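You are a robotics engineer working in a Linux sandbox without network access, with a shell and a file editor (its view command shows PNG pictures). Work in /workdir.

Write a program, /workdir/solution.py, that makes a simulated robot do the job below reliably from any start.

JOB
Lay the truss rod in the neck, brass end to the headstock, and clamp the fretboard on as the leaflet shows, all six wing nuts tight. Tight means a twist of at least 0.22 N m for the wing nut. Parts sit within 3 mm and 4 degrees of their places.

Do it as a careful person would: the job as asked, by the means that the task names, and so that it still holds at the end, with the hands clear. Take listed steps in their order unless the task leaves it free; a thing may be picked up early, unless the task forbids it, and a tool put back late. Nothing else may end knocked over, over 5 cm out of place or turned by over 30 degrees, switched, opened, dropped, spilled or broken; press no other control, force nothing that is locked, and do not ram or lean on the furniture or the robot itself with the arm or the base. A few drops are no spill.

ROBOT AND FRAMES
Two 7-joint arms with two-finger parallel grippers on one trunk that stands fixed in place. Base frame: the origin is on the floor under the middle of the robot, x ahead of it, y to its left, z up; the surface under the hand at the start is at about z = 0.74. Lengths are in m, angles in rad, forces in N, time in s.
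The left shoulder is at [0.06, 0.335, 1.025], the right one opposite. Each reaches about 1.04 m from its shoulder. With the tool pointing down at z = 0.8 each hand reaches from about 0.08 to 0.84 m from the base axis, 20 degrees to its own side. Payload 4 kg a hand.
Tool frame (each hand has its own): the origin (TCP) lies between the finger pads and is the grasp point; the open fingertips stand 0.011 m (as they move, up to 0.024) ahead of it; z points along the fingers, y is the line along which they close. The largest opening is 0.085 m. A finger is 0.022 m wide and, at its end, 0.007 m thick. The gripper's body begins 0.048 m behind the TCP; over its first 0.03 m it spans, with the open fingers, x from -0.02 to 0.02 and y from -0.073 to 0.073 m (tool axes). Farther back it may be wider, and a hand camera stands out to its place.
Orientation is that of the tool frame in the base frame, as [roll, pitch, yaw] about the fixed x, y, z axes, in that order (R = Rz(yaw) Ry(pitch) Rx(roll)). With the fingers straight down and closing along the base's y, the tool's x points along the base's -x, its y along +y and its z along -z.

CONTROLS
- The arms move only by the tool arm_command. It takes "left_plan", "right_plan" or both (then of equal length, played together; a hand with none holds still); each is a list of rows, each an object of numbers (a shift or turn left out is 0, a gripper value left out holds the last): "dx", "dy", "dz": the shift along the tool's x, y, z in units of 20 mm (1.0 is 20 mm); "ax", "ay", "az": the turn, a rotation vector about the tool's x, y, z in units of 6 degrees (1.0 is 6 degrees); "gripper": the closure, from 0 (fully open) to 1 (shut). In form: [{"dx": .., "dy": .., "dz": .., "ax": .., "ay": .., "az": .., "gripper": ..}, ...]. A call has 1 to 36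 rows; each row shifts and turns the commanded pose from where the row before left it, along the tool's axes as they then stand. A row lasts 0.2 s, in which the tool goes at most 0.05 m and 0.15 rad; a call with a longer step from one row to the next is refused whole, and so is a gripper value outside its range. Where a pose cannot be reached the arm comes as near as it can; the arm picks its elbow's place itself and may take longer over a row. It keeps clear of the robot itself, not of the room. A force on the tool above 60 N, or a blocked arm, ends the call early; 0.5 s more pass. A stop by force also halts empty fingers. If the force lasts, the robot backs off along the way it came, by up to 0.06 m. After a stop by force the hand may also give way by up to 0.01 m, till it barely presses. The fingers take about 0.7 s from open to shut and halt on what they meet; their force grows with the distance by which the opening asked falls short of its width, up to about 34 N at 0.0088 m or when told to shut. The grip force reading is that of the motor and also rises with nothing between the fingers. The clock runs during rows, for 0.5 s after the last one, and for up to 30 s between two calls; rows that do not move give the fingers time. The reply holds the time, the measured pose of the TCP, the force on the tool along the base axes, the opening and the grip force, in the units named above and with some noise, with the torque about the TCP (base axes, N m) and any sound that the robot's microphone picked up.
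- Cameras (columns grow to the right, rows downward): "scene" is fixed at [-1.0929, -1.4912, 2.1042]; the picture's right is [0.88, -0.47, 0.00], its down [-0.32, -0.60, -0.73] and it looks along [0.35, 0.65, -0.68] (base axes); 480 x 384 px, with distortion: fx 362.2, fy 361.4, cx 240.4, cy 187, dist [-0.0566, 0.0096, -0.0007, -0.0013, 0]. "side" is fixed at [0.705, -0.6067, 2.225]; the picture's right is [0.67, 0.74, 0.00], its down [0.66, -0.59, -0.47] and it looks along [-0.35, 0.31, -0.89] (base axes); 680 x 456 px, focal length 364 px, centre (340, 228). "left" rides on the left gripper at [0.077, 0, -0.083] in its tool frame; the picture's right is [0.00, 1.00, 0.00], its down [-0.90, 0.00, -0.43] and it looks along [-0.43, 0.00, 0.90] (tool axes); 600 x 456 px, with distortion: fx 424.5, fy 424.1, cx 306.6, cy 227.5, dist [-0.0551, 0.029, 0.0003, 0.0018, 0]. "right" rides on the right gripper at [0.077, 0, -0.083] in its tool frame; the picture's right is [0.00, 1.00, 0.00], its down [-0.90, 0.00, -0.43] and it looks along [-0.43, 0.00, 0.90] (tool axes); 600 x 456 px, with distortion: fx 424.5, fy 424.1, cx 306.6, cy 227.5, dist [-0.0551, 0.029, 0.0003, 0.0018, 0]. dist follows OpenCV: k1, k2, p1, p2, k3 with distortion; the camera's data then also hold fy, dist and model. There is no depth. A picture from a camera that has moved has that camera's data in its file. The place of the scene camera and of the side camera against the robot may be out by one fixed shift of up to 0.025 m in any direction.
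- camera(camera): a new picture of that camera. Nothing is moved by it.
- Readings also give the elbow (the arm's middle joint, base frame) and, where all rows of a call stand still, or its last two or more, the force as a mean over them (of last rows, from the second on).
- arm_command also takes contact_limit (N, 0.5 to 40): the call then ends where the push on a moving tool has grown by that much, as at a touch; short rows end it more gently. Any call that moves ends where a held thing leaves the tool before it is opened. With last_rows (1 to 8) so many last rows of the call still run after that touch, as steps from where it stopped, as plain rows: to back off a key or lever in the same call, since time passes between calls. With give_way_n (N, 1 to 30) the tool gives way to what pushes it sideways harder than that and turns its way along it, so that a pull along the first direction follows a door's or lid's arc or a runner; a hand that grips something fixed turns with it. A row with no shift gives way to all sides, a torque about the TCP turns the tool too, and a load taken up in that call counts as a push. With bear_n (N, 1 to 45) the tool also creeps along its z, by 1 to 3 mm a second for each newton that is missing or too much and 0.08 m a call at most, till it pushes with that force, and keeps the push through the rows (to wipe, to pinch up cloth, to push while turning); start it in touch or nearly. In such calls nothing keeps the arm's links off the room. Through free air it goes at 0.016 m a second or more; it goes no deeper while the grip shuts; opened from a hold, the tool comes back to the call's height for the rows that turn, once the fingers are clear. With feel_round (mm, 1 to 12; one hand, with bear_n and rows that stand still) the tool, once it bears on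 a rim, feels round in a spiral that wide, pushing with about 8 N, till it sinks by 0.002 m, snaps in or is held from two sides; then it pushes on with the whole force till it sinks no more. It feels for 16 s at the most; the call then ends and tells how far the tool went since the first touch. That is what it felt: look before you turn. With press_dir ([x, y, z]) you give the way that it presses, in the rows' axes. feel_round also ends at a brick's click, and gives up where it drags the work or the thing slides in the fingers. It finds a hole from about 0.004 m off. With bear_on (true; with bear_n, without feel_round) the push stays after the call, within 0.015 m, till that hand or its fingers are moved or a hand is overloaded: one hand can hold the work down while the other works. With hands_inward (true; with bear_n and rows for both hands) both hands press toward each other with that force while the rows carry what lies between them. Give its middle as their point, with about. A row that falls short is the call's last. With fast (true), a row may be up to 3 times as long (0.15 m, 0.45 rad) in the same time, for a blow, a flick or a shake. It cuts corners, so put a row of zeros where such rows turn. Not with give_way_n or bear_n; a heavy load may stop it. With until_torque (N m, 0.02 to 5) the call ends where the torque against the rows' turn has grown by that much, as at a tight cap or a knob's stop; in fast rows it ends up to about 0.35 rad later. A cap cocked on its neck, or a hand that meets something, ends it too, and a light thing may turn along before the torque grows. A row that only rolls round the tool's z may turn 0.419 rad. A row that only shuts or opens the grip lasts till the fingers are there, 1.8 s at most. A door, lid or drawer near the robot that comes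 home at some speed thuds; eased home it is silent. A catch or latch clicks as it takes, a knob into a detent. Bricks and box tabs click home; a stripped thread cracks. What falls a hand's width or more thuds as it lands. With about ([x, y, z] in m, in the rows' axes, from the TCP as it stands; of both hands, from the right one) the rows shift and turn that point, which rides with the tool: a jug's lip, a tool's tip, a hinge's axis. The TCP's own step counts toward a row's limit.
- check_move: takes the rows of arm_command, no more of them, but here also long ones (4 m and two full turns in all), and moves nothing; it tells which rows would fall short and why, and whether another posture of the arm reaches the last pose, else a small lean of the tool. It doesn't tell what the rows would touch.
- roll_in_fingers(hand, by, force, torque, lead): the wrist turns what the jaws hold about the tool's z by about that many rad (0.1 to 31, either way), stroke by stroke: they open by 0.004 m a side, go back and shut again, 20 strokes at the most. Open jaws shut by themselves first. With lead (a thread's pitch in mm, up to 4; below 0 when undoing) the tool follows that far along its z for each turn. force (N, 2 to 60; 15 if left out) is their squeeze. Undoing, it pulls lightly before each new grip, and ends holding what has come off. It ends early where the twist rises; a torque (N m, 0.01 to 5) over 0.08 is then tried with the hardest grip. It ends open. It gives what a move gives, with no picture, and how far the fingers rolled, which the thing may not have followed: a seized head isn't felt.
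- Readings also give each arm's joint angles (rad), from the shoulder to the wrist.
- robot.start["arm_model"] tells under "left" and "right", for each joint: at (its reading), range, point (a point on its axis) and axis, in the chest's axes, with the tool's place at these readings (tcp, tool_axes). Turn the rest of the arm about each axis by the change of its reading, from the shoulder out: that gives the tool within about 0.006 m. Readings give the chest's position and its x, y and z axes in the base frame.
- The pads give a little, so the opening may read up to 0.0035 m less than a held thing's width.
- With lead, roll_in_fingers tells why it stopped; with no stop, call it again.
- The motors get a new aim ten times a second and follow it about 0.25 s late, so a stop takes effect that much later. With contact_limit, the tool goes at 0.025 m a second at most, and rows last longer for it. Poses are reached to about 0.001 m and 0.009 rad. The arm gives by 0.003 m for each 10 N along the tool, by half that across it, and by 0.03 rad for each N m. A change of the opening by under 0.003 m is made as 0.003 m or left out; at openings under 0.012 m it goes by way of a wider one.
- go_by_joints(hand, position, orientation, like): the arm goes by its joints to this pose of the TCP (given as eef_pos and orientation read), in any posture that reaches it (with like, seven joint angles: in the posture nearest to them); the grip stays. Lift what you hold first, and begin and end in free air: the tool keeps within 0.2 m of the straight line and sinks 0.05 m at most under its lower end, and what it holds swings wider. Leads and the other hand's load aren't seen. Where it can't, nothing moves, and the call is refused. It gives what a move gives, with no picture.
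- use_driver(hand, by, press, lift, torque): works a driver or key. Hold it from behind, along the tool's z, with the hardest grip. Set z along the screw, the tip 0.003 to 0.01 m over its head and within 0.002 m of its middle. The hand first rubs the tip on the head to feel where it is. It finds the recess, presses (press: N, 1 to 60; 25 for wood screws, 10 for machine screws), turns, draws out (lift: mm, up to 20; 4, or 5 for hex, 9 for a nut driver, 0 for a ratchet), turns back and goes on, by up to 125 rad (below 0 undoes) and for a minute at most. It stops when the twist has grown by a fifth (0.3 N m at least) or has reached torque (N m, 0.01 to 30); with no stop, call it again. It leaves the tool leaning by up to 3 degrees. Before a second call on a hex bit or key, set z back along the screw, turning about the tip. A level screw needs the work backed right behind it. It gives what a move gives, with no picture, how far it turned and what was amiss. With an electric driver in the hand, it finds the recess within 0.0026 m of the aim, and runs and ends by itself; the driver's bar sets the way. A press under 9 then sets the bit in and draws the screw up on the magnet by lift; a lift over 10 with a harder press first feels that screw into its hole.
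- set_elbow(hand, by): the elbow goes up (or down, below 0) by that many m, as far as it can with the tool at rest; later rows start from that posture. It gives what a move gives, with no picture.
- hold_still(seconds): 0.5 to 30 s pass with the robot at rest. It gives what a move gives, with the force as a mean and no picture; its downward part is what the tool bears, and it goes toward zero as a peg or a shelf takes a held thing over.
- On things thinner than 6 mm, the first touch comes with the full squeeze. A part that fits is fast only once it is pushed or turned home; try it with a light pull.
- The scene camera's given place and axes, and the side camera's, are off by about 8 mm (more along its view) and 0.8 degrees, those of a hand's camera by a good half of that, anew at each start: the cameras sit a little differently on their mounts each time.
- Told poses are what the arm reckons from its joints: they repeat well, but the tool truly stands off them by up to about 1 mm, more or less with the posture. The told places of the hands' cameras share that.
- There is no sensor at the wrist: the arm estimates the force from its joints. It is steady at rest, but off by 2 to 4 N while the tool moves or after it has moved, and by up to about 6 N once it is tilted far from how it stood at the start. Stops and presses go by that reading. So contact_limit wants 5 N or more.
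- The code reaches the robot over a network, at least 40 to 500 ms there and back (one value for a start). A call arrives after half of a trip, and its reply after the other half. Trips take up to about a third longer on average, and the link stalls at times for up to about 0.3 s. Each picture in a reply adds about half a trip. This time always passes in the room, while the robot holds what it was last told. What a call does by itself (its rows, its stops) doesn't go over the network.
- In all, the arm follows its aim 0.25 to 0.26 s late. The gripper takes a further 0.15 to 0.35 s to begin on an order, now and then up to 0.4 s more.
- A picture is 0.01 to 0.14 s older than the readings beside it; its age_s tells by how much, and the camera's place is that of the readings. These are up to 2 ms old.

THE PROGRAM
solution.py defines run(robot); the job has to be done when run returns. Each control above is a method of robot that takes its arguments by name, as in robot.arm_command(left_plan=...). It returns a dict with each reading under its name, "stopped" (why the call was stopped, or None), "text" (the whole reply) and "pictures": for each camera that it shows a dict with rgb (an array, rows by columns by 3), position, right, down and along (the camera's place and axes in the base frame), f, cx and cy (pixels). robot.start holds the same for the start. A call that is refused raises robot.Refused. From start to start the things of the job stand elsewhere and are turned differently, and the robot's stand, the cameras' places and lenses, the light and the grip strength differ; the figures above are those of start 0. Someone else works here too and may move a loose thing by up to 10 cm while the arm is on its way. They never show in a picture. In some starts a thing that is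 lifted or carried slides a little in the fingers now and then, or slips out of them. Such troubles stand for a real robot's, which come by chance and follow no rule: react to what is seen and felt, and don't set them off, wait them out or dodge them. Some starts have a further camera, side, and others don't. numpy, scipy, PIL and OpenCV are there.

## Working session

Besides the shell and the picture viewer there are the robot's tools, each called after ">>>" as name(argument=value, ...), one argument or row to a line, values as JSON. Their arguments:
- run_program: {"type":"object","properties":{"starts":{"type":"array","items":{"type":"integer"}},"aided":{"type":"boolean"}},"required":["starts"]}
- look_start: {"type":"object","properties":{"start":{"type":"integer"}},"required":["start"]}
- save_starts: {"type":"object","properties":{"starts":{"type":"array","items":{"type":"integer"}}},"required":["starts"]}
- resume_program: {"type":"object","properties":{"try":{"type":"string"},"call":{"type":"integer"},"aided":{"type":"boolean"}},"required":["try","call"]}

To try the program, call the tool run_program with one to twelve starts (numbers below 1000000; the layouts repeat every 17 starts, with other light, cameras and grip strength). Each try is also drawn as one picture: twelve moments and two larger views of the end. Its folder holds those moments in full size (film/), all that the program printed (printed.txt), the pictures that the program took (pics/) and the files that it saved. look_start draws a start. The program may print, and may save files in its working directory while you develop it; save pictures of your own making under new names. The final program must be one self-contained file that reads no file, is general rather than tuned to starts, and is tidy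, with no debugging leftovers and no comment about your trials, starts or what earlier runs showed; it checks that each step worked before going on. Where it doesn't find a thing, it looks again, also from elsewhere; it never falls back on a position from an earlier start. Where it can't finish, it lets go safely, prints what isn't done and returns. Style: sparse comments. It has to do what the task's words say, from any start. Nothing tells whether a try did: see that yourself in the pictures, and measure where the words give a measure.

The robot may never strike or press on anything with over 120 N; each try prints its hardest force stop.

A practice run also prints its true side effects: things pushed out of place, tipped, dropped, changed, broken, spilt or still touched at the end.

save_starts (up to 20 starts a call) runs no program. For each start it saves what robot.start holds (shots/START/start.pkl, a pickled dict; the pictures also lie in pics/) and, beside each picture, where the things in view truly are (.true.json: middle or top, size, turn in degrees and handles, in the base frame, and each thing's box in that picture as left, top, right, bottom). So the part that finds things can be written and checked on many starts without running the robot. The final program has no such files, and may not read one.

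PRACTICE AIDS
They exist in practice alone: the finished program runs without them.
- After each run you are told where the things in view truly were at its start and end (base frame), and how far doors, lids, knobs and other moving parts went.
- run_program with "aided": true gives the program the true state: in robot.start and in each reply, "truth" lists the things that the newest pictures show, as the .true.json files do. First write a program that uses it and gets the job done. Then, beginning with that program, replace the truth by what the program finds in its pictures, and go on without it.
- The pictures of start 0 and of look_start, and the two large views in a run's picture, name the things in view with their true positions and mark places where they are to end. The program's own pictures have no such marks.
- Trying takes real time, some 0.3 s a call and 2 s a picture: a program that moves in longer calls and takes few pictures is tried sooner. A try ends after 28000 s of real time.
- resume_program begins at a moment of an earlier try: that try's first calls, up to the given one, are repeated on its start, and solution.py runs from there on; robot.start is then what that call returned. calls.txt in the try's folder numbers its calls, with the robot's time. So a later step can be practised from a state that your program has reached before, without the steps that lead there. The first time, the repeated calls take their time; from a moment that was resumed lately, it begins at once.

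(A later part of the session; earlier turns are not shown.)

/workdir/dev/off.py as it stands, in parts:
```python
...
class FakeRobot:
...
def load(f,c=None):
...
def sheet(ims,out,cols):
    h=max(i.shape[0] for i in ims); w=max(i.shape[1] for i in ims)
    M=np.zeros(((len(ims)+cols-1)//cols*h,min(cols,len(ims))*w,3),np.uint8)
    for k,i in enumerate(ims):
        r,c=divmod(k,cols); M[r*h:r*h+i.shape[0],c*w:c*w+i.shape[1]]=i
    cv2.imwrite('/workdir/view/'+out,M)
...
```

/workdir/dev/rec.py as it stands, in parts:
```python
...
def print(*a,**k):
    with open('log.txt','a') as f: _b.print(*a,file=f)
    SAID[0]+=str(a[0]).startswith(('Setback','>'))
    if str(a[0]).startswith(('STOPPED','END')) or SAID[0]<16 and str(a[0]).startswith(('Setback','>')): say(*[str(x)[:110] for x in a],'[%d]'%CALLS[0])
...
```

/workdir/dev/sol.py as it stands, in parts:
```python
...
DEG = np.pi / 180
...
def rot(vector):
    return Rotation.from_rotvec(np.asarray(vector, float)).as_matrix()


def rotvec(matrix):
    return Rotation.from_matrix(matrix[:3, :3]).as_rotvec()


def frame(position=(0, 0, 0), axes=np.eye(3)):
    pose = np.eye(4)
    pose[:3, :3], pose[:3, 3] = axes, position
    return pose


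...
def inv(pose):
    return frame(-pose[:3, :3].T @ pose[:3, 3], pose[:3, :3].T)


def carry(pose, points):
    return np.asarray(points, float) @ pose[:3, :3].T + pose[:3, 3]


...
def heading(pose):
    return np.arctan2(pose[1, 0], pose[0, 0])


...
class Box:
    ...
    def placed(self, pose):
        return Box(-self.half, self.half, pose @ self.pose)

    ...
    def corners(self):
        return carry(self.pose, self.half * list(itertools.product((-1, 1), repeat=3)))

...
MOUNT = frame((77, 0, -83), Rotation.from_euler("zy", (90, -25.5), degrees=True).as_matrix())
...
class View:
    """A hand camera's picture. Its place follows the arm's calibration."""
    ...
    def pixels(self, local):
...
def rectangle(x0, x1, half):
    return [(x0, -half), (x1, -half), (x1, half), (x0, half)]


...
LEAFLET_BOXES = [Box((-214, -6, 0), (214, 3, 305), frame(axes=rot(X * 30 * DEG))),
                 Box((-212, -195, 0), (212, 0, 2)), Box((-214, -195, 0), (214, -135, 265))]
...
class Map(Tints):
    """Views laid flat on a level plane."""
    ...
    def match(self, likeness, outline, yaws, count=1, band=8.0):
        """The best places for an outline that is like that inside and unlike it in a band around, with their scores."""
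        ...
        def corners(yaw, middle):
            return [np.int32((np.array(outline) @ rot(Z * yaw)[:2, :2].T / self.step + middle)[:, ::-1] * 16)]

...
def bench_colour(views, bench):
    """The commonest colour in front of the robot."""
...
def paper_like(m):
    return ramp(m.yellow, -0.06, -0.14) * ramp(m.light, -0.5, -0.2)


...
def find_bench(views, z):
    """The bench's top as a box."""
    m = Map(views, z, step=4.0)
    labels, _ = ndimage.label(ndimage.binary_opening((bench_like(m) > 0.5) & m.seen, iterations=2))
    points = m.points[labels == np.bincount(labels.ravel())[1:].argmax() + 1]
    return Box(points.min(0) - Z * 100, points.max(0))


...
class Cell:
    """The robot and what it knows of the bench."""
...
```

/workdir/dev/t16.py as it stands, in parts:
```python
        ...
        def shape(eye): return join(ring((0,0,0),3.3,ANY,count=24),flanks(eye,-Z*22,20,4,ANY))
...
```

View /workdir/view/f134.png

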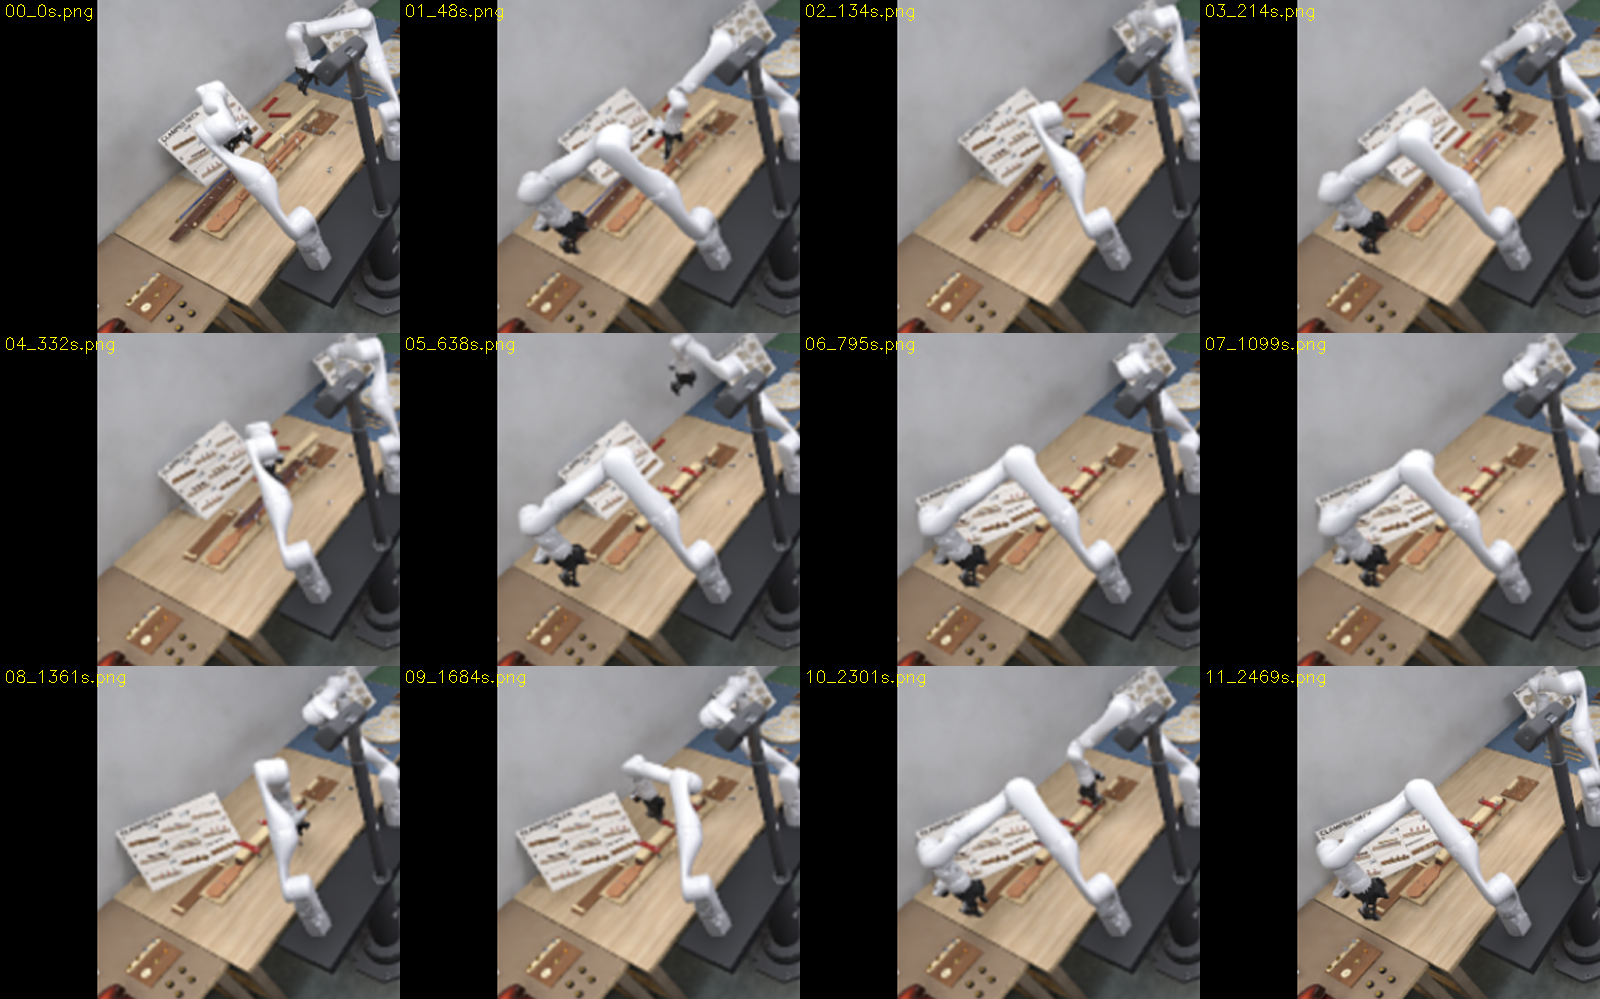

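```bash
cd /workdir && python3 - <<'E'
import cv2,glob,numpy as np,json,re
d='runs/076_start134/'
fs=sorted([f for f in glob.glob(d+'pics/*.png') if not f.split('/')[-1].startswith('000')],key=lambda f:int(f.split('/')[-1].split('_')[0]))
cams=[l.split() for l in open(d+'calls.txt') if 'camera' in l]
ims=[]
for f,c in zip(fs,cams):
    if 612<float(c[1])<790:
        im=cv2.resize(cv2.imread(f),(400,304)); j=json.load(open(f[:-3]+'json'))
        cv2.putText(im,'%s call %s t=%s'%(f.split('/')[-1],c[0],c[1]),(4,16),0,.5,(0,255,255),1); ims.append(im)
        print(f.split('/')[-1],c[:2],np.round(np.array(j['position'])*1000),np.round(j['along'],2))
while len(ims)%4: ims.append(ims[0]*0)
cv2.imwrite('view/p134.png',np.vstack([np.hstack(ims[i:i+4]) for i in range(0,len(ims),4)]))
E
sed -n 366,450p runs/076_start134/calls.txt | awk '{printf "%s:%s:%s ",$1,$2,substr($4,1,8)}'
```

```text
398_left.png ['351', '612.5'] [ 800.  117. 1167.] [-0.09  0.03 -1.  ]
402_left.png ['355', '617.3'] [ 802.  467. 1168.] [-0.1  -0.02 -0.99]
406_left.png ['359', '622.1'] [ 537.  510. 1143.] [-0.32 -0.12 -0.94]
412_right.png ['365', '629.8'] [ 528.  -55. 1143.] [-0.29 -0.18 -0.94]
416_right.png ['369', '634.5'] [ 803. -118. 1167.] [-0.1  -0.03 -0.99]
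421_right.png ['373', '639.6'] [ 804. -469. 1168.] [-0.1   0.02 -1.  ]
425_right.png ['377', '644.3'] [ 540. -512. 1143.] [-0.32  0.12 -0.94]
429_right.png ['381', '653.9'] [ 910. -294.  924.] [ 0.15  0.01 -0.99]
433_right.png ['385', '660.6'] [ 919. -310.  922.] [ 0.28  0.31 -0.91]
441_right.png ['392', '675.3'] [532. 154. 992.] [ 0.42 -0.   -0.91]
445_left.png ['396', '681.3'] [678. 296. 928.] [-0.61 -0.7  -0.36]
456_left.png ['407', '707.1'] [659. 205. 994.] [-0.51 -0.25 -0.83]
463_right.png ['413', '716.2'] [ 533. -280.  931.] [ 0. -0. -1.]
467_right.png ['417', '721.7'] [ 595. -198.  899.] [-0.34 -0.45 -0.82]
471_right.png ['421', '727.7'] [ 588. -291.  932.] [-0. -0. -1.]
475_right.png ['425', '732.4'] [ 652. -212.  899.] [-0.36 -0.44 -0.83]
479_right.png ['429', '748.1'] [ 526. -343.  915.] [ 0.04  0.27 -0.96]
495_left.png ['444', '782.6'] [396.  76. 927.] [ 0.  0. -1.]
499_left.png ['448', '787.3'] [369. -21. 897.] [ 0.16  0.54 -0.83]
366:630.1:check_mo 367:633.0:arm_comm 368:634.3:hold_sti 369:634.5:camera 370:635.0:check_mo 371:638.1:arm_comm 372:639.3:hold_sti 373:639.6:camera 374:640.0:check_mo 375:642.8:arm_comm 376:644.0:hold_sti 377:644.3:camera 378:647.7:check_mo 379:652.4:arm_comm 380:653.7:hold_sti 381:653.9:camera 382:655.1:check_mo 383:659.2:arm_comm 384:660.4:hold_sti 385:660.6:camera 386:664.0:arm_comm 387:666.0:arm_comm 388:668.5:arm_comm 389:668.8:check_mo 390:673.8:arm_comm 391:675.1:hold_sti 392:675.3:camera 393:675.9:check_mo 394:679.8:arm_comm 395:681.0:hold_sti 396:681.3:camera 397:683.7:arm_comm 398:687.1:arm_comm 399:692.0:arm_comm 400:694.0:arm_comm 401:695.8:arm_comm 402:696.1:check_mo 403:702.5:arm_comm 404:702.9:check_mo 405:705.6:arm_comm 406:706.9:hold_sti 407:707.1:camera 408:707.5:check_mo 409:710.9:arm_comm 410:711.3:check_mo 411:714.6:arm_comm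 412:715.9:hold_sti 413:716.2:camera 414:716.7:check_mo 415:720.2:arm_comm 416:721.5:hold_sti 417:721.7:camera 418:723.5:check_mo 419:726.2:arm_comm 420:727.5:hold_sti 421:727.7:camera 422:728.1:check_mo 423:730.9:arm_comm 424:732.1:hold_sti 425:732.4:camera 426:740.7:check_mo 427:746.6:arm_comm 428:747.8:hold_sti 429:748.1:camera 430:751.5:arm_comm 431:753.6:arm_comm 432:755.4:arm_comm 433:755.7:check_mo 434:762.0:arm_comm 435:763.2:arm_comm 436:767.1:arm_comm 437:769.1:arm_comm 438:770.9:arm_comm 439:771.1:check_mo 440:775.7:arm_comm 441:776.0:check_mo 442:781.1:arm_comm 443:782.4:hold_sti 444:782.6:camera 445:783.0:check_mo 446:785.8:arm_comm 447:787.0:hold_sti 448:787.3:camera 449:789.4:check_mo 450:794.6:arm_comm 
```

View /workdir/view/p134.png

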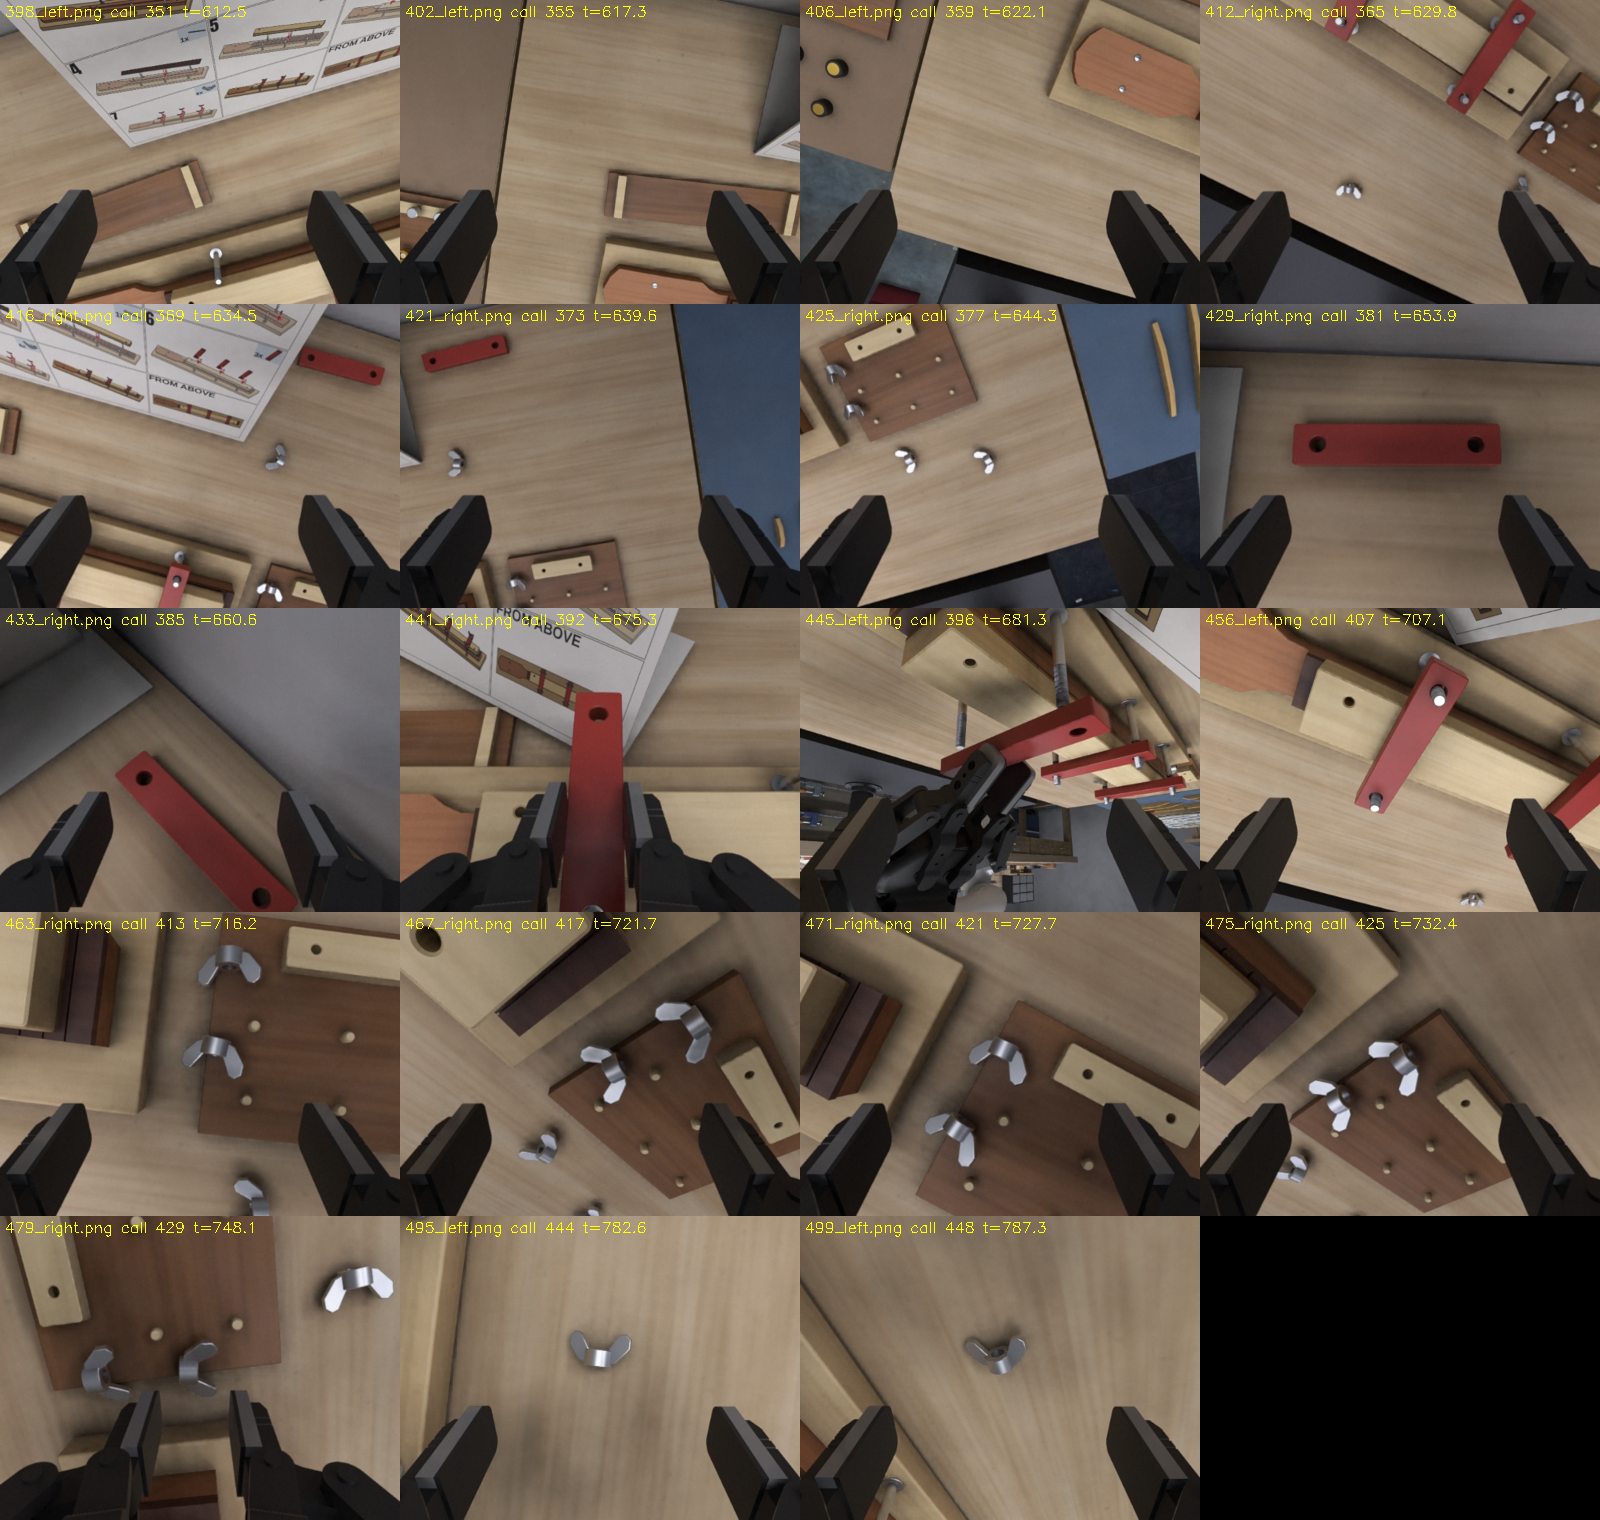

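```bash
cd /workdir && grep -n -i "leaflet" src/*.py | head -40; sed -n '/^def find_leaflet/,/^def /p' src/d_find.py; sed -n '/^def find_bench/,/^def /p' src/d_find.py; grep -n -A6 "LEAFLET" src/c_parts.py
```

```text
src/c_parts.py:30:LEAFLET_BOXES = [Box((-214, -6, 0), (214, 3, 305), frame(axes=rot(X * 30 * DEG))),
src/d_find.py:131:def find_leaflet(views, bench):
src/d_find.py:132:    """The pose of the leaflet's lower edge."""
src/f_cell.py:17:        self.level, self.bench, self.jig, self.leaflet = 740.0, None, None, []
src/f_cell.py:47:        return self.leaflet + ends + [box for pin in self.fitted(PIN) for box in pin.boxes]
src/f_cell.py:191:        leaflet = find_leaflet(views, self.bench)
src/f_cell.py:192:        self.leaflet = [] if leaflet is None else [box.placed(leaflet) for box in LEAFLET_BOXES]
src/f_cell.py:194:        self.fixtures = [Box((200, -1000, 600), (1300, 1000, self.level)), wall, *self.leaflet,
src/f_cell.py:252:            hidden = self.leaflet + [box for thing in self.fitted(part) for box in thing.boxes]
src/f_cell.py:259:        hidden = self.leaflet + [box.grown(6).placed(self.jig) for box in STUD_BOXES]
src/g_handle.py:121:            return fit_nut(views, Thing(NUT, near).middle, self.floors(thing), self.leaflet)
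def find_leaflet(views, bench):
    """The pose of the leaflet's lower edge."""
    m = Map(views, bench.corners()[-1, 2], area=bench)
    pose, score = m.match(paper_like, rectangle(-210, 210, 10), np.pi / 2 + np.arange(-30, 31) * DEG)[0]
    return pose @ frame((0, 11, 0)) if score > 0.5 else None


def find_patches(views, likeness, z, areas, blockers, bench):
def find_bench(views, z):
    """The bench's top as a box."""
    m = Map(views, z, step=4.0)
    labels, _ = ndimage.label(ndimage.binary_opening((bench_like(m) > 0.5) & m.seen, iterations=2))
    points = m.points[labels == np.bincount(labels.ravel())[1:].argmax() + 1]
    return Box(points.min(0) - Z * 100, points.max(0))


def find_jig(views, z):
30:LEAFLET_BOXES = [Box((-214, -6, 0), (214, 3, 305), frame(axes=rot(X * 30 * DEG))),
31-                 Box((-212, -195, 0), (212, 0, 2)), Box((-214, -195, 0), (214, -135, 265))]
32-REST_BOXES = [Box((-152, -35, -23), (152, 35, -14)), *(Box((x - 7, -33, -14), (x + 7, 33, -6)) for x in (-130, 130))]
33-
34-
35-def block(corners, height, colour, step):
36-    """The outline of a prism."""
```

```bash
cd /workdir && cat src/b_views.py; cat dev/off.py
```

```text
# ---------------------------------------------------------------- pictures and edge fitting

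MOUNT = frame((77, 0, -83), Rotation.from_euler("zy", (90, -25.5), degrees=True).as_matrix())

# Colour changes across an edge, in a picture that is balanced so that the bench is (1, 1, 1).
DARKER = np.array([-1, -1, -1]) / 3
LESS_RED = np.array([-1.0, 1, 0])
LESS_BLUE = np.array([1.0, 0, -1])
LESS_YELLOW = np.array([0, -1.0, 1])
ANY = np.zeros(3)


class View:
    """A hand camera's picture. Its place follows the arm's calibration."""

    def __init__(self, arm, picture):
        self.arm, self.opening, self.rgb = arm, arm.opening, picture["rgb"]
        axes = np.array([picture["right"], picture["down"], picture["along"]], float).T
        self.told = frame(arm.told[:3, 3], rot(rotvec(axes)) @ MOUNT[:3, :3].T)
        self.focal = np.array([picture["f"], picture.get("fy", picture["f"])])
        self.centre = np.array([picture["cx"], picture["cy"]])
        self.lens = np.array(picture.get("dist", np.zeros(5)), float)
        self.size = np.array(self.rgb.shape[1::-1])

    @property
    def tool(self):
        return self.arm.base @ self.told

    @property
    def camera(self):
        return self.tool @ self.arm.mount

    def image(self):
        """The picture against the bench's colour. A clipped channel is taken to be as bright as the next one."""
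        image = self.rgb.astype(np.float32) / self.arm.bench_colour
        for k in (1, 0):
            clipped = (self.rgb[..., k] >= 250) & (self.rgb[..., 2] < 245)
            image[clipped, k] = image[clipped, k:k + 2].max(1)
        return image

    def pixels(self, local):
        k1, k2, p1, p2, k3 = self.lens
        x, y = np.clip(local[..., :2] / np.maximum(local[..., 2:], 1), -2, 2).T
        r2 = x * x + y * y
        gain = 1 + r2 * (k1 + r2 * (k2 + r2 * k3))
        bent = np.array([x * gain + 2 * p1 * x * y + p2 * (r2 + 2 * x * x),
                         y * gain + 2 * p2 * x * y + p1 * (r2 + 2 * y * y)]).T
        return bent * self.focal + self.centre

    def project(self, points):
        return self.pixels(carry(inv(self.camera), points))

    def on_level(self, uv, z):
        """Where the ray through a pixel meets a level plane."""
        ray = np.r_[(uv - self.centre) / self.focal, 1]
        for _ in range(4):
            ray[:2] += (uv - self.pixels(ray * 100)) / self.focal
        ray = self.camera[:3, :3] @ ray
        return self.camera[:3, 3] + ray * (z - self.camera[2, 3]) / ray[2]

    def sees(self, points, blockers=(), border=4, fingers=True):
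        uv = self.project(points)
        free = ((uv > border) & (uv < self.size - 1 - border)).all(-1)
        if fingers:
            blockers = [*blockers, *(box.placed(self.tool) for box in finger_boxes(self.opening))]
        for box in blockers:
            free[free] = ~box.hides(self.camera[:3, 3], points[free], 1.2)
        return free

    def free_mask(self, blockers=()):
        """1 where the picture shows something other than the blockers and the hand's own fingers."""
        mask = np.zeros(self.rgb.shape[:2], np.float32)
        mask[2:-2, 2:-2] = 1
        for box in [*blockers, *(box.placed(self.tool) for box in finger_boxes(self.opening))]:
            local = carry(inv(self.camera), box.grown(2).surface(max(box.half) / 2))
            if (local[:, 2] > 15).any():
                cv2.fillConvexPoly(mask, cv2.convexHull(np.int32(self.pixels(local[local[:, 2] > 15]))), 0)
        return mask


def sample(image, uv):
    uv = uv.astype(np.float32)
    return cv2.remap(image, uv[..., 0], uv[..., 1], cv2.INTER_LINEAR, borderMode=cv2.BORDER_REPLICATE)


# Points on edges: the face's normal, the normal of the face beyond the edge, the colour change
# from the one to the other, and whether the edge counts only where it is an outline.
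Edges = namedtuple("Edges", "point along face beyond colour outline")


def edges_at(points, along, face, beyond, colour, outline):
    columns = [np.broadcast_to(np.asarray(c, float), points.shape) for c in (along, face, beyond, colour)]
    return Edges(points, *columns, np.full(len(points), outline))


def line(a, b, face, beyond, colour, step=6.0, outline=False):
    a, b = np.array(a, float), np.array(b, float)
    count = max(2, int(norm(b - a) / step))
    points = a + (b - a) * ((np.arange(count) + 0.5) / count)[:, None]
    return edges_at(points, unit(b - a), face, beyond, colour, outline)


def ring(centre, radius, colour, hole=False, count=16, face=Z, outline=False):
    angles = np.arange(count) * 2 * np.pi / count
    out = np.c_[np.cos(angles), np.sin(angles), 0 * angles]
    return edges_at(np.add(centre, out * radius), np.cross(Z, out), face, -out if hole else out, colour, outline)


def polygon(corners, z, colour, step=6.0, face=Z, outline=False):
    """The rim of a level face whose corners run anticlockwise."""
    ends = [np.array([x, y, z], float) for x, y in corners]
    return join(*(line(a + unit(b - a) * 2, b - unit(b - a) * 2, face, unit(np.cross(b - a, Z)), colour, step, outline)
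                  for a, b in zip(ends, ends[1:] + ends[:1])))


def rectangle(x0, x1, half):
    return [(x0, -half), (x1, -half), (x1, half), (x0, half)]


def flanks(eye, foot, length, radius, colour, step=2.0):
    """The two outlines of an upright cylinder as seen from eye."""
    way = (eye - foot) * (1, 1, 0)
    cosine = min(radius / max(norm(way), 1e-6), 0.99)
    outs = [unit(way) * cosine + s * np.cross(Z, unit(way)) * np.sqrt(1 - cosine ** 2) for s in (-1, 1)]
    return join(*(line(foot + out * radius, foot + out * radius + Z * length, unit(way), out, colour, step)
                  for out in outs))


def join(*parts):
    return Edges(*(np.concatenate(column) for column in zip(*parts)))


def pick(edges, keep):
    return Edges(*(column[keep] for column in edges))


class Trace:
    """How strongly a picture shows a shape's edges near where a pose puts them. A pose of None is the hand's."""

    def __init__(self, view, shape, pose, reach, blockers=()):
        self.view = view
        placed = view.tool if pose is None else pose
        eye = carry(inv(placed), view.camera[:3, 3])
        edges = shape(eye) if callable(shape) else shape
        sight = unit(eye - edges.point)
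        front, behind = (sight * edges.face).sum(1), (sight * edges.beyond).sum(1)
        keep = np.where(edges.outline, front * behind < 0, front > 0.1)
        keep &= view.sees(carry(placed, edges.point), blockers, fingers=pose is not None)
        edges, front, behind = pick(edges, keep), front[keep], behind[keep]
        self.edges, self.points = edges, edges.point
        if not len(self.points):
            return
        self.uv = view.project(carry(placed, edges.point))
        along = unit(view.project(carry(placed, edges.point + edges.along * 0.1)) - self.uv)
        outward = np.where((front > 0)[:, None], edges.beyond, edges.face)
        out = view.project(carry(placed, edges.point + outward * 0.1)) - self.uv
        self.across = along[:, ::-1] * (1, -1)
        self.across *= np.sign((self.across * out).sum(1))[:, None]
        self.offsets = np.arange(-2 * int(reach + 3), 2 * int(reach + 3) + 1) / 2
        image = view.image
        spots = self.uv[:, None] + self.across[:, None] * self.offsets[:, None]
        profile = sum(sample(image, spots + along[:, None] * k) for k in (-1, 0, 1)) / 3
        slope = 2 * ndimage.gaussian_filter1d(profile, 1.6, axis=1, order=1)
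        signed = (slope * edges.colour[:, None]).sum(2)
        strength = np.where(edges.colour.any(1)[:, None], signed, norm(slope) / 1.7)
        self.strength = np.maximum(strength, 0)
        self.level = ndimage.gaussian_filter1d(profile.mean(2), 4, axis=1) + 0.25
        self.settle(reach)

    def settle(self, reach):
        """Take the clearest edge near each point."""
        s = self.strength
        peak = np.zeros(s.shape, bool)
        peak[:, 2:-2] = (s[:, 2:-2] >= s[:, 1:-3]) & (s[:, 2:-2] > s[:, 3:-1])
        worth = s * peak * np.exp(-0.7 * (self.offsets / reach) ** 2) * (np.abs(self.offsets) <= reach)
        rows, best = np.arange(len(s)), np.clip(worth.argmax(1), 1, s.shape[1] - 2)
        a, b, c = s[rows, best - 1], s[rows, best], s[rows, best + 1]
        self.found = self.offsets[best] + np.clip(0.25 * (c - a) / np.maximum(2 * b - a - c, 1e-9), -0.25, 0.25)
        self.weight = np.clip((b / self.level[rows, best] - 0.008) / 0.03, 0, 1) * (worth.max(1) > 0)

    def travel(self, pose):
        """How far across their edges the points move in the picture if the shape has this pose."""
        uv = self.view.project(carry(self.view.tool if pose is None else pose, self.points))
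        return ((uv - self.uv) * self.across).sum(1)

    def misses(self, pose):
        return self.travel(pose) - self.found

    def agreement(self, pose, within=1.2):
        return (np.abs(self.misses(pose)) < within) * np.minimum(2 * self.weight, 1)


def traces(views, shape, pose, reach, blockers=()):
    made = (Trace(view, shape, pose, reach, blockers) for view in views)
    return [trace for trace in made if len(trace.points)]


def solve(misses, weights, spread, scale, start=None, rounds=4):
    """Robust least squares for parameters that are expected within spread of zero."""
    spread = np.asarray(spread, float)
    x = np.zeros(len(spread)) if start is None else start / np.maximum(spread, 1e-12)
    for _ in range(rounds):
        r = misses(x * spread)
        slopes = np.array([(misses((x + 1e-3 * e) * spread) - r) / 1e-3 if s else 0 * r
                           for e, s in zip(np.eye(len(x)), spread)]).T
        step = np.zeros(len(x))
        for _ in range(4):
            w = 0.5 * weights / (1 + ((r + slopes @ step) / scale) ** 2)
            step = np.linalg.solve(slopes.T @ (w[:, None] * slopes) + np.eye(len(x)), -slopes.T @ (w * r) - x)
        x += step
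    return x * spread


def moved(pose, change, about):
    """The pose shifted along and turned round the axes of about."""
    return about @ frame(change[:3], rot(change[3:])) @ inv(about) @ pose


def search(views, shape, pose, span, blockers=(), about=None):
    """The best pose on a grid of shifts and turns; span gives their extent along and round the axes of about."""
    about = pose if about is None else about
    found = traces(views, shape, pose, 4, blockers)
    if not found:
        return pose
    pixel = min(norm(view.camera[:3, 3] - pose[:3, 3]) for view in views) / views[0].focal[0]
    points = carry(inv(about) @ pose, np.concatenate([trace.points for trace in found]))
    levers = np.r_[1, 1, 1, [norm(np.cross(axis, points)).max() + 1 for axis in (X, Y, Z)]]
    moves, extent = np.diag(1 / levers)[np.nonzero(span)], (span * levers)[np.nonzero(span)]
    step = max(1.5 * pixel, extent.max() / 10)
    grid = np.array(list(itertools.product(*(np.arange(-(e // step), e // step + 1) * step for e in extent))))
    score = np.zeros(len(grid))
    for trace in traces(views, shape, pose, min(norm(extent) / pixel + 2, 70), blockers):
        slopes = np.array([trace.travel(moved(pose, move, about)) for move in moves])
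        seen = np.minimum(trace.strength / trace.level / 0.06, 1)
        seen = ndimage.gaussian_filter1d(ndimage.maximum_filter1d(seen, 1 + 2 * int(step / pixel), axis=1), 1.5, axis=1)
        index = np.clip(np.round(2 * (grid @ slopes - trace.offsets[0])), 0, seen.shape[1] - 1).astype(int)
        score += seen[np.arange(len(seen)), index].sum(1)
    return moved(pose, grid[np.argmax(score * (1 - 0.02 * norm(grid) / extent.max()))] @ moves, about)


def refine(views, shape, pose, spread, blockers=(), reaches=(5, 3, 2), about=None):
    """Fit a pose to the edges; spread is along and round the axes of about. Returns it with the edges' agreement."""
    about = pose if about is None else about
    change, found = np.zeros(6), []
    for reach in reaches:
        found = traces(views, shape, moved(pose, change, about), reach, blockers)
        if not found:
            return pose, 0.0
        change = solve(lambda c: np.concatenate([t.misses(moved(pose, c, about)) for t in found]),
                       np.concatenate([t.weight for t in found]), spread, reach / 4, change, 2)
    pose = moved(pose, change, about)
    return pose, agreement(found, pose)


def best(fits, margin=0.0):
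    """The fit that agrees best. A later one has to be better by the margin."""
    return functools.reduce(lambda kept, fit: fit if fit[1] > kept[1] + margin else kept, fits)


def agreement(found, pose):
    """The share of the edges in view that agree, of those that run along the part or of the others if that is less."""
    agree = np.concatenate([t.agreement(pose) for t in found])
    along = np.concatenate([np.abs(t.edges.along[:, 0]) > 0.8 for t in found])
    kinds = [(agree[kind].sum() + 2) / (kind.sum() + 2) for kind in (along, ~along)]
    return min(agree.sum() / max(len(agree), 20), *kinds)
import sys,pickle,glob,json,time; sys.path.insert(0,'/workdir/dev')
from sol import *
import sol
np.set_printoptions(precision=2,suppress=True,linewidth=200)
class FakeRobot:
    def __init__(s): s.start=pickle.load(open('/workdir/shots/0/start.pkl','rb'))
def load(f,c=None):
    d=pickle.load(open(f,'rb'))
    if c is None:
        c=Cell(FakeRobot())
        for n,a in d['arms'].items(): getattr(c,n).__dict__.update(a)
    vs=[]
    for v in d['views']:
        w=View.__new__(View); w.__dict__.update(v); w.rgb=cv2.imdecode(v['png'],1); w.arm=getattr(c,v['arm']); vs.append(w)
    return c,vs,d
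def draw(view,items,scale=1,crop=None):
    """items: (shape,pose[,colour])"""
    im=cv2.resize(view.rgb[...,::-1].copy(),None,fx=scale,fy=scale,interpolation=cv2.INTER_CUBIC)
    for it in items:
        for t in traces([view],it[0],it[1],2):
            for uv,a in zip(t.uv,t.agreement(it[1])):
                p=(uv+.5)*scale-.5
                cv2.circle(im,(int(p[0]*16),int(p[1]*16)),12,(0,255,0) if a>.5 else (255,0,255),-1,cv2.LINE_AA,4)
    if crop is not None:
        p,h=crop; u,v=np.int32(view.project(np.array([p]))[0]*scale); h=int(h*scale)
        im=cv2.copyMakeBorder(im,h,h,h,h,0); u=int(np.clip(u,0,600*scale)); v=int(np.clip(v,0,456*scale)); im=im[v:v+2*h,u:u+2*h]
    return im
def sheet(ims,out,cols):
    h=max(i.shape[0] for i in ims); w=max(i.shape[1] for i in ims)
    M=np.zeros(((len(ims)+cols-1)//cols*h,min(cols,len(ims))*w,3),np.uint8)
    for k,i in enumerate(ims):
        r,c=divmod(k,cols); M[r*h:r*h+i.shape[0],c*w:c*w+i.shape[1]]=i
    cv2.imwrite('/workdir/view/'+out,M)
def groups(views,shape,pose,key,reach=4):
    G={}
    for t in traces(views,shape,pose,reach):
        m=t.misses(pose); P=carry(pose,t.points); 
        e=t.edges; out=np.where((((t.view.camera[:3,3]-P)@pose[:3,:3]*e.face).sum(1)>0)[:,None],e.beyond,e.face)
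        g=((t.view.project(carry(pose,t.points+out*.1))-t.uv)*t.across).sum(1)*10
        for k in range(len(m)):
            if t.weight[k]>.5 and g[k]>.5*424/norm(P[k]-t.view.camera[:3,3]): G.setdefault(key(pick(e,k)),[]).append(-m[k]/g[k])
    return {k:(round(float(np.median(v)),2),len(v)) for k,v in sorted(G.items(),key=str) if len(v)>2}
def ortho(view,pose,x0,x1,y0,y1,s,grid=10):
    xs,ys=np.meshgrid(np.arange(x0,x1,1/s),np.arange(y1,y0,-1/s)); P=carry(pose,np.c_[xs.ravel(),ys.ravel(),0*xs.ravel()])
    uv=view.project(P).reshape(*xs.shape,2).astype(np.float32)
    im=cv2.remap(view.rgb,uv[...,0],uv[...,1],cv2.INTER_CUBIC)[...,::-1].copy()
    for x in range(-(-x0//grid)*grid,x1,grid):
        for y in range(-(-y0//grid)*grid,y1,grid): cv2.circle(im,(int((x-x0)*s),int((y1-y)*s)),2 if x==0 or y==0 else 1,(0,0,255),-1)
    return im
```

```bash
cd /workdir && python3 dev/build.py && cat runs/076_start134/pics/008_left.json && sed -n 1,130p src/d_find.py && sed -n '/^class Box/,$p' src/a_geometry.py
```

```text
{"position": [0.6879, 0.2994, 1.27], "right": [-0.057, -0.9984, 0.0019], "down": [-0.9984, 0.057, -0.0036], "along": [0.0036, -0.0021, -1.0], "f": 424.5, "cx": 306.6, "cy": 227.5, "fy": 424.1, "dist": [-0.0551, 0.029, 0.0003, 0.0018, 0], "model": "radial", "age_s": 0.038}

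# ---------------------------------------------------------------- finding things

class Tints:
    """Colours as logarithms against the bench's."""

    def __init__(self, image):
        r, g, b = np.moveaxis(np.log(image + 0.015), -1, 0)
        self.red, self.yellow, self.light = r - g, g - b, g


class Map(Tints):
    """Views laid flat on a level plane."""

    def __init__(self, views, z, blockers=(), area=None, step=2.0):
        self.step = step
        grid = np.meshgrid(np.arange(200, 1020, step), np.arange(-800, 800, step), z, indexing="ij")
        self.points = np.stack(grid, -1)[:, :, 0]
        shape = self.points.shape[:2]
        image, best = np.ones((*shape, 3), np.float32), np.zeros(shape)
        for view in views:
            uv = view.project(self.points.reshape(-1, 3)).reshape(*shape, 2)
            eye = view.camera[:3, 3]
            worth = (sample(view.free_mask(blockers), uv) > 0.99) * (eye[2] - z) / norm(self.points - eye) ** 3
            blur = 0.4 * step * view.focal[0] / (eye[2] - z)
            image[worth > best] = sample(cv2.GaussianBlur(view.image, (0, 0), blur), uv)[worth > best]
            best = np.maximum(best, worth)
        super().__init__(image)
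        self.seen = best > 0
        if area is not None:
            self.seen &= above(area, self.points)

    def match(self, likeness, outline, yaws, count=1, band=8.0):
        """The best places for an outline that is like that inside and unlike it in a band around, with their scores."""
        like = (likeness(self) * self.seen).astype(np.float32)
        half = int((norm(np.array(outline)).max() + band) / self.step) + 2

        def corners(yaw, middle):
            return [np.int32((np.array(outline) @ rot(Z * yaw)[:2, :2].T / self.step + middle)[:, ::-1] * 16)]

        def best_at(yaw):
            inside = cv2.fillPoly(np.zeros((2 * half + 1,) * 2, np.uint8), corners(yaw, half), 1, shift=4)
            around = (cv2.distanceTransform(1 - inside, cv2.DIST_L2, 3) <= band / self.step) - inside
            kernel = np.float32(inside / inside.sum() - 0.5 * around / around.sum())
            score = cv2.filter2D(like, -1, kernel, borderType=cv2.BORDER_CONSTANT)
            return float(score.max()), yaw, np.unravel_index(score.argmax(), score.shape)

        found = []
        for _ in range(count):
            score, yaw, cell = max(map(best_at, yaws))
            found.append((flat(*self.points[cell], yaw), score))
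            cv2.fillPoly(like, corners(yaw, cell), 0, shift=4)
        return found


def above(box, points):
    return box.distance(points * (1, 1, 0) + Z * box.pose[2, 3]) < 0


def bench_colour(views, bench):
    """The commonest colour in front of the robot."""
    points = np.array([(x, y, bench) for x in range(300, 900, 10) for y in range(-400, 400, 10)], float)
    colours = np.log(1.0 + np.concatenate([sample(v.rgb, v.project(points[v.sees(points)])[None])[0] for v in views]))
    spots = np.c_[np.diff(colours) / 0.04, colours[:, 1] / 0.15]
    near = norm(spots[::20, None] - spots) < 1
    return np.exp(colours[near[near.sum(1).argmax()]].mean(0)).astype(np.float32)


def ramp(values, none, full):
    return np.clip((values - none) / (full - none), 0, 1)


def neck_like(m):
    return ramp(m.red, 0.1, 0.18) * ramp(m.red, 0.5, 0.4) * ramp(m.light, -0.85, -0.6) * ramp(m.yellow, -0.02, 0.04)


def bench_like(m):
    return ramp(np.abs(m.red), 0.1, 0.06) * ramp(np.abs(m.yellow), 0.14, 0.08) * ramp(m.light, -0.6, -0.45)


def paper_like(m):
    return ramp(m.yellow, -0.06, -0.14) * ramp(m.light, -0.5, -0.2)


def rod_like(m):
    return ramp(m.yellow, -0.15, -0.45) * ramp(m.red, -0.05, -0.25)


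def fretboard_like(m):
    return ramp(m.light, -0.5, -0.75) * ramp(m.red, 0.05, 0.12) * ramp(m.red, 0.5, 0.4) * ramp(m.yellow, 0.08, 0.02)


def caul_like(m):
    around = cv2.GaussianBlur(np.clip(m.light, -0.3, 0.3), (0, 0), 40 / m.step)
    return bench_like(m) * ramp(m.light - around, -0.1, 0.2)


def board_like(m):
    return ramp(m.red, 0.05, 0.11) * ramp(m.red, 0.3, 0.25) * ramp(m.light, -0.15, -0.3) * ramp(m.yellow, -0.08, -0.03)


def bar_like(m):
    return ramp(m.red, 0.4, 0.6)


def steel_like(m):
    return ramp(m.yellow, -0.07, -0.17) * ramp(m.red, -0.35, -0.25) * ramp(m.red, 0.1, 0.0)


def brass_like(m):
    return ramp(m.yellow, 0.35, 0.55) * ramp(m.red, 0.5, 0.4)


def find_bench(views, z):
    """The bench's top as a box."""
    m = Map(views, z, step=4.0)
    labels, _ = ndimage.label(ndimage.binary_opening((bench_like(m) > 0.5) & m.seen, iterations=2))
    points = m.points[labels == np.bincount(labels.ravel())[1:].argmax() + 1]
    return Box(points.min(0) - Z * 100, points.max(0))


def find_jig(views, z):
    m = Map(views, z + NECK_TOP)
    side = [(-235, 28), (235, 21), (273, 38), (387, 38), (417, 12)]
    body = side + [(x, -y) for x, y in side[::-1]]
    pose, score = m.match(neck_like, body, np.pi / 2 + np.arange(-12, 12.1, 1.5) * DEG)[0]
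    return pose if score > 0.3 else None


class Box:
    def __init__(self, low, high, pose=np.eye(4)):
        low, high = np.minimum(low, high), np.maximum(low, high)
        self.half = (high - low) / 2
        self.pose = pose @ frame((low + high) / 2)

    def placed(self, pose):
        return Box(-self.half, self.half, pose @ self.pose)

    def distance(self, points):
        gap = np.abs(carry(inv(self.pose), points)) - self.half
        return norm(np.maximum(gap, 0)) + np.minimum(gap.max(-1), 0)

    def grown(self, margin):
        return Box(-self.half - margin, self.half + margin, self.pose)

    def corners(self):
        return carry(self.pose, self.half * list(itertools.product((-1, 1), repeat=3)))

    def surface(self, step):
        ticks = [np.linspace(-h, h, int(2 * h / step) + 2) for h in self.half]
        grid = np.stack(np.meshgrid(*ticks), -1).reshape(-1, 3)
        return carry(self.pose, grid[(np.abs(grid) >= self.half - 1e-6).any(1)])

    def hides(self, eye, points, margin=0.0):
        to_box = inv(self.pose)
        start = carry(to_box, eye)
        way = carry(to_box, points) - start
        way[np.abs(way) < 1e-9] = 1e-9
        a, b = (-self.half - margin - start) / way, (self.half + margin - start) / way
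        enter, leave = np.minimum(a, b).max(1), np.maximum(a, b).min(1)
        return (enter < leave) & (enter < 1) & (leave > 0)


class Obstacles:
    def __init__(self, boxes):
        self.boxes = boxes
        self.poses = np.array([inv(box.pose)[:3] for box in boxes])
        self.halves = np.array([box.half for box in boxes])

    def distances(self, points, chosen=slice(None)):
        local = self.poses[chosen, :, :3] @ points.T + self.poses[chosen, :, 3:]
        gap = np.abs(local) - self.halves[chosen, :, None]
        return np.linalg.norm(np.maximum(gap, 0), axis=1) + np.minimum(gap.max(1), 0)

    def gap(self, clouds, pose, far=25.0):
        """The least distance to point clouds that ride on pose, up to far."""
        for cloud in clouds:
            points = carry(pose, cloud)
            middle = points.mean(0, keepdims=True)
            near = self.distances(middle)[:, 0] < norm(points - middle).max() + far
            far = min(far, self.distances(points, near).min(initial=far))
        return far


def fingertip(opening):
    """How far the fingertips stand ahead of the TCP."""
    return 24 - 0.93 * (57.15 - np.sqrt(57.15 ** 2 - (opening / 2 - 5) ** 2))


def link(a, b, half):
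    """A box round a link of the gripper, between two joints given by their y and z."""
    a, b = np.r_[0, a], np.r_[0, b]
    return Box((-half, -6.5, -5), (half, 6.5, norm(b - a) + 5), frame(a, swing(Z, b - a)))


def finger_boxes(opening):
    """The two pads, then in pairs what lies behind them."""
    tip, side, crank = fingertip(opening), opening / 2, 0.68 - opening / 106
    boxes = [Box((-11, side, tip - 38), (11, side + 7, tip)),
             Box((-8, side + 6, tip - 42), (8, side + 14, tip - 12)),
             Box((-14, side, tip - 56), (14, side + 22, tip - 40)),
             link((13.2, -77.5), (side + 7.5, tip - 44.5), 20),
             link((30.6 + 31.7 * np.cos(crank), 31.7 * np.sin(crank) - 83.5), (side + 25.5, tip - 51), 14)]
    return [box.placed(flat(0, 0, 0, yaw)) for box in boxes for yaw in (0, np.pi)]


HAND_BODY = [Box((-22, -48, -80), (22, 48, -48)), Box((30, -28, -125), (108, 28, -68)),
             Box((-42, -48, -220), (42, 48, -76)), Box((-50, -50, -360), (50, 50, -220))]


@functools.lru_cache(None)
def hand_clouds(opening):
    """Points on the hand, the fingertips first."""
    boxes = finger_boxes(opening)
    return [np.concatenate([box.surface(4) for box in boxes[:4]]),
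            np.concatenate([box.grown(1).surface(9) for box in boxes[4:]]),
            *(box.grown(2).surface(12) for box in HAND_BODY)]
```

```bash
cd /workdir && cat > dev/pv.py <<'E'
"""Views from a run's pics folder, with nominal mounts."""
from off import *
import os,re
def picfiles(run):
    return sorted([f for f in glob.glob(run+'/pics/*.png') if not os.path.basename(f).startswith('000')],key=lambda f:int(os.path.basename(f).split('_')[0]))
def pview(c,f,opening=85):
    j=json.load(open(f[:-3]+'json')); arm=getattr(c,f[:-4].split('_')[-1])
    w=View.__new__(View); w.arm=arm; w.opening=opening; w.rgb=cv2.imread(f)[...,::-1].copy()
    cam=frame(np.array(j['position'])*1000,rot(rotvec(np.array([j['right'],j['down'],j['along']]).T)))
    w.told=cam@inv(MOUNT); w.focal=np.array([j['f'],j.get('fy',j['f'])]); w.centre=np.array([j['cx'],j['cy']]); w.lens=np.array(j.get('dist',[0]*5),float); w.size=np.array(w.rgb.shape[1::-1]); w.name=os.path.basename(f)
    return w
def survey_of(run):
    c=Cell(FakeRobot()); vs=[pview(c,f) for f in picfiles(run)[:4]]
    for arm in c.arms: arm.bench_colour=bench_colour([v for v in vs if v.arm is arm],740)
    c.bench=find_bench(vs,740)
    return c,vs
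def boxes_on(v,boxes,col=(0,255,0),im=None):
    im=v.rgb[...,::-1].copy() if im is None else im
    for b in boxes:
        C=b.corners()
        for i in range(8):
            for j in range(i):
                if bin(i^j).count('1')==1:
                    P=np.linspace(C[i],C[j],30); L=carry(inv(v.camera),P); ok=(L[:,2]>20)&(np.abs(L[:,:2]/L[:,2:]).max(1)<1.2)
                    if ok.sum()>1: cv2.polylines(im,[np.int32(v.pixels(L[ok]))],False,col,1,cv2.LINE_AA)
    return im
E
cat > dev/t120.py <<'E'
from pv import *
run='/workdir/runs/076_start134'
c,vs=survey_of(run)
m=Map(vs,740,area=c.bench)
pose,score=m.match(paper_like, rectangle(-210, 210, 10), np.pi / 2 + np.arange(-30, 31) * DEG)[0]
print(pose[:3,3],heading(pose)/DEG,score,c.bench.corners()[[0,-1]])
B=[b.placed(pose@frame((0,11,0))) for b in LEAFLET_BOXES]
more=[pview(c,f) for f in picfiles(run) if os.path.basename(f)[:3] in('398','402','416','421','429','433')]
ims=[boxes_on(v,B) for v in vs+more]
ims.append(cv2.cvtColor(np.uint8(paper_like(m)*m.seen*255),cv2.COLOR_GRAY2BGR)[::-1,::-1][:,100:700])
sheet([cv2.resize(i,(500,380)) for i in ims],'t120.png',4)
E
cd dev && python3 t120.py
```

```text
[812.  24. 740.] 89.99999999999999 0.7801880836486816 [[ 208. -592.  640.]
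 [ 996.  608.  740.]]
```

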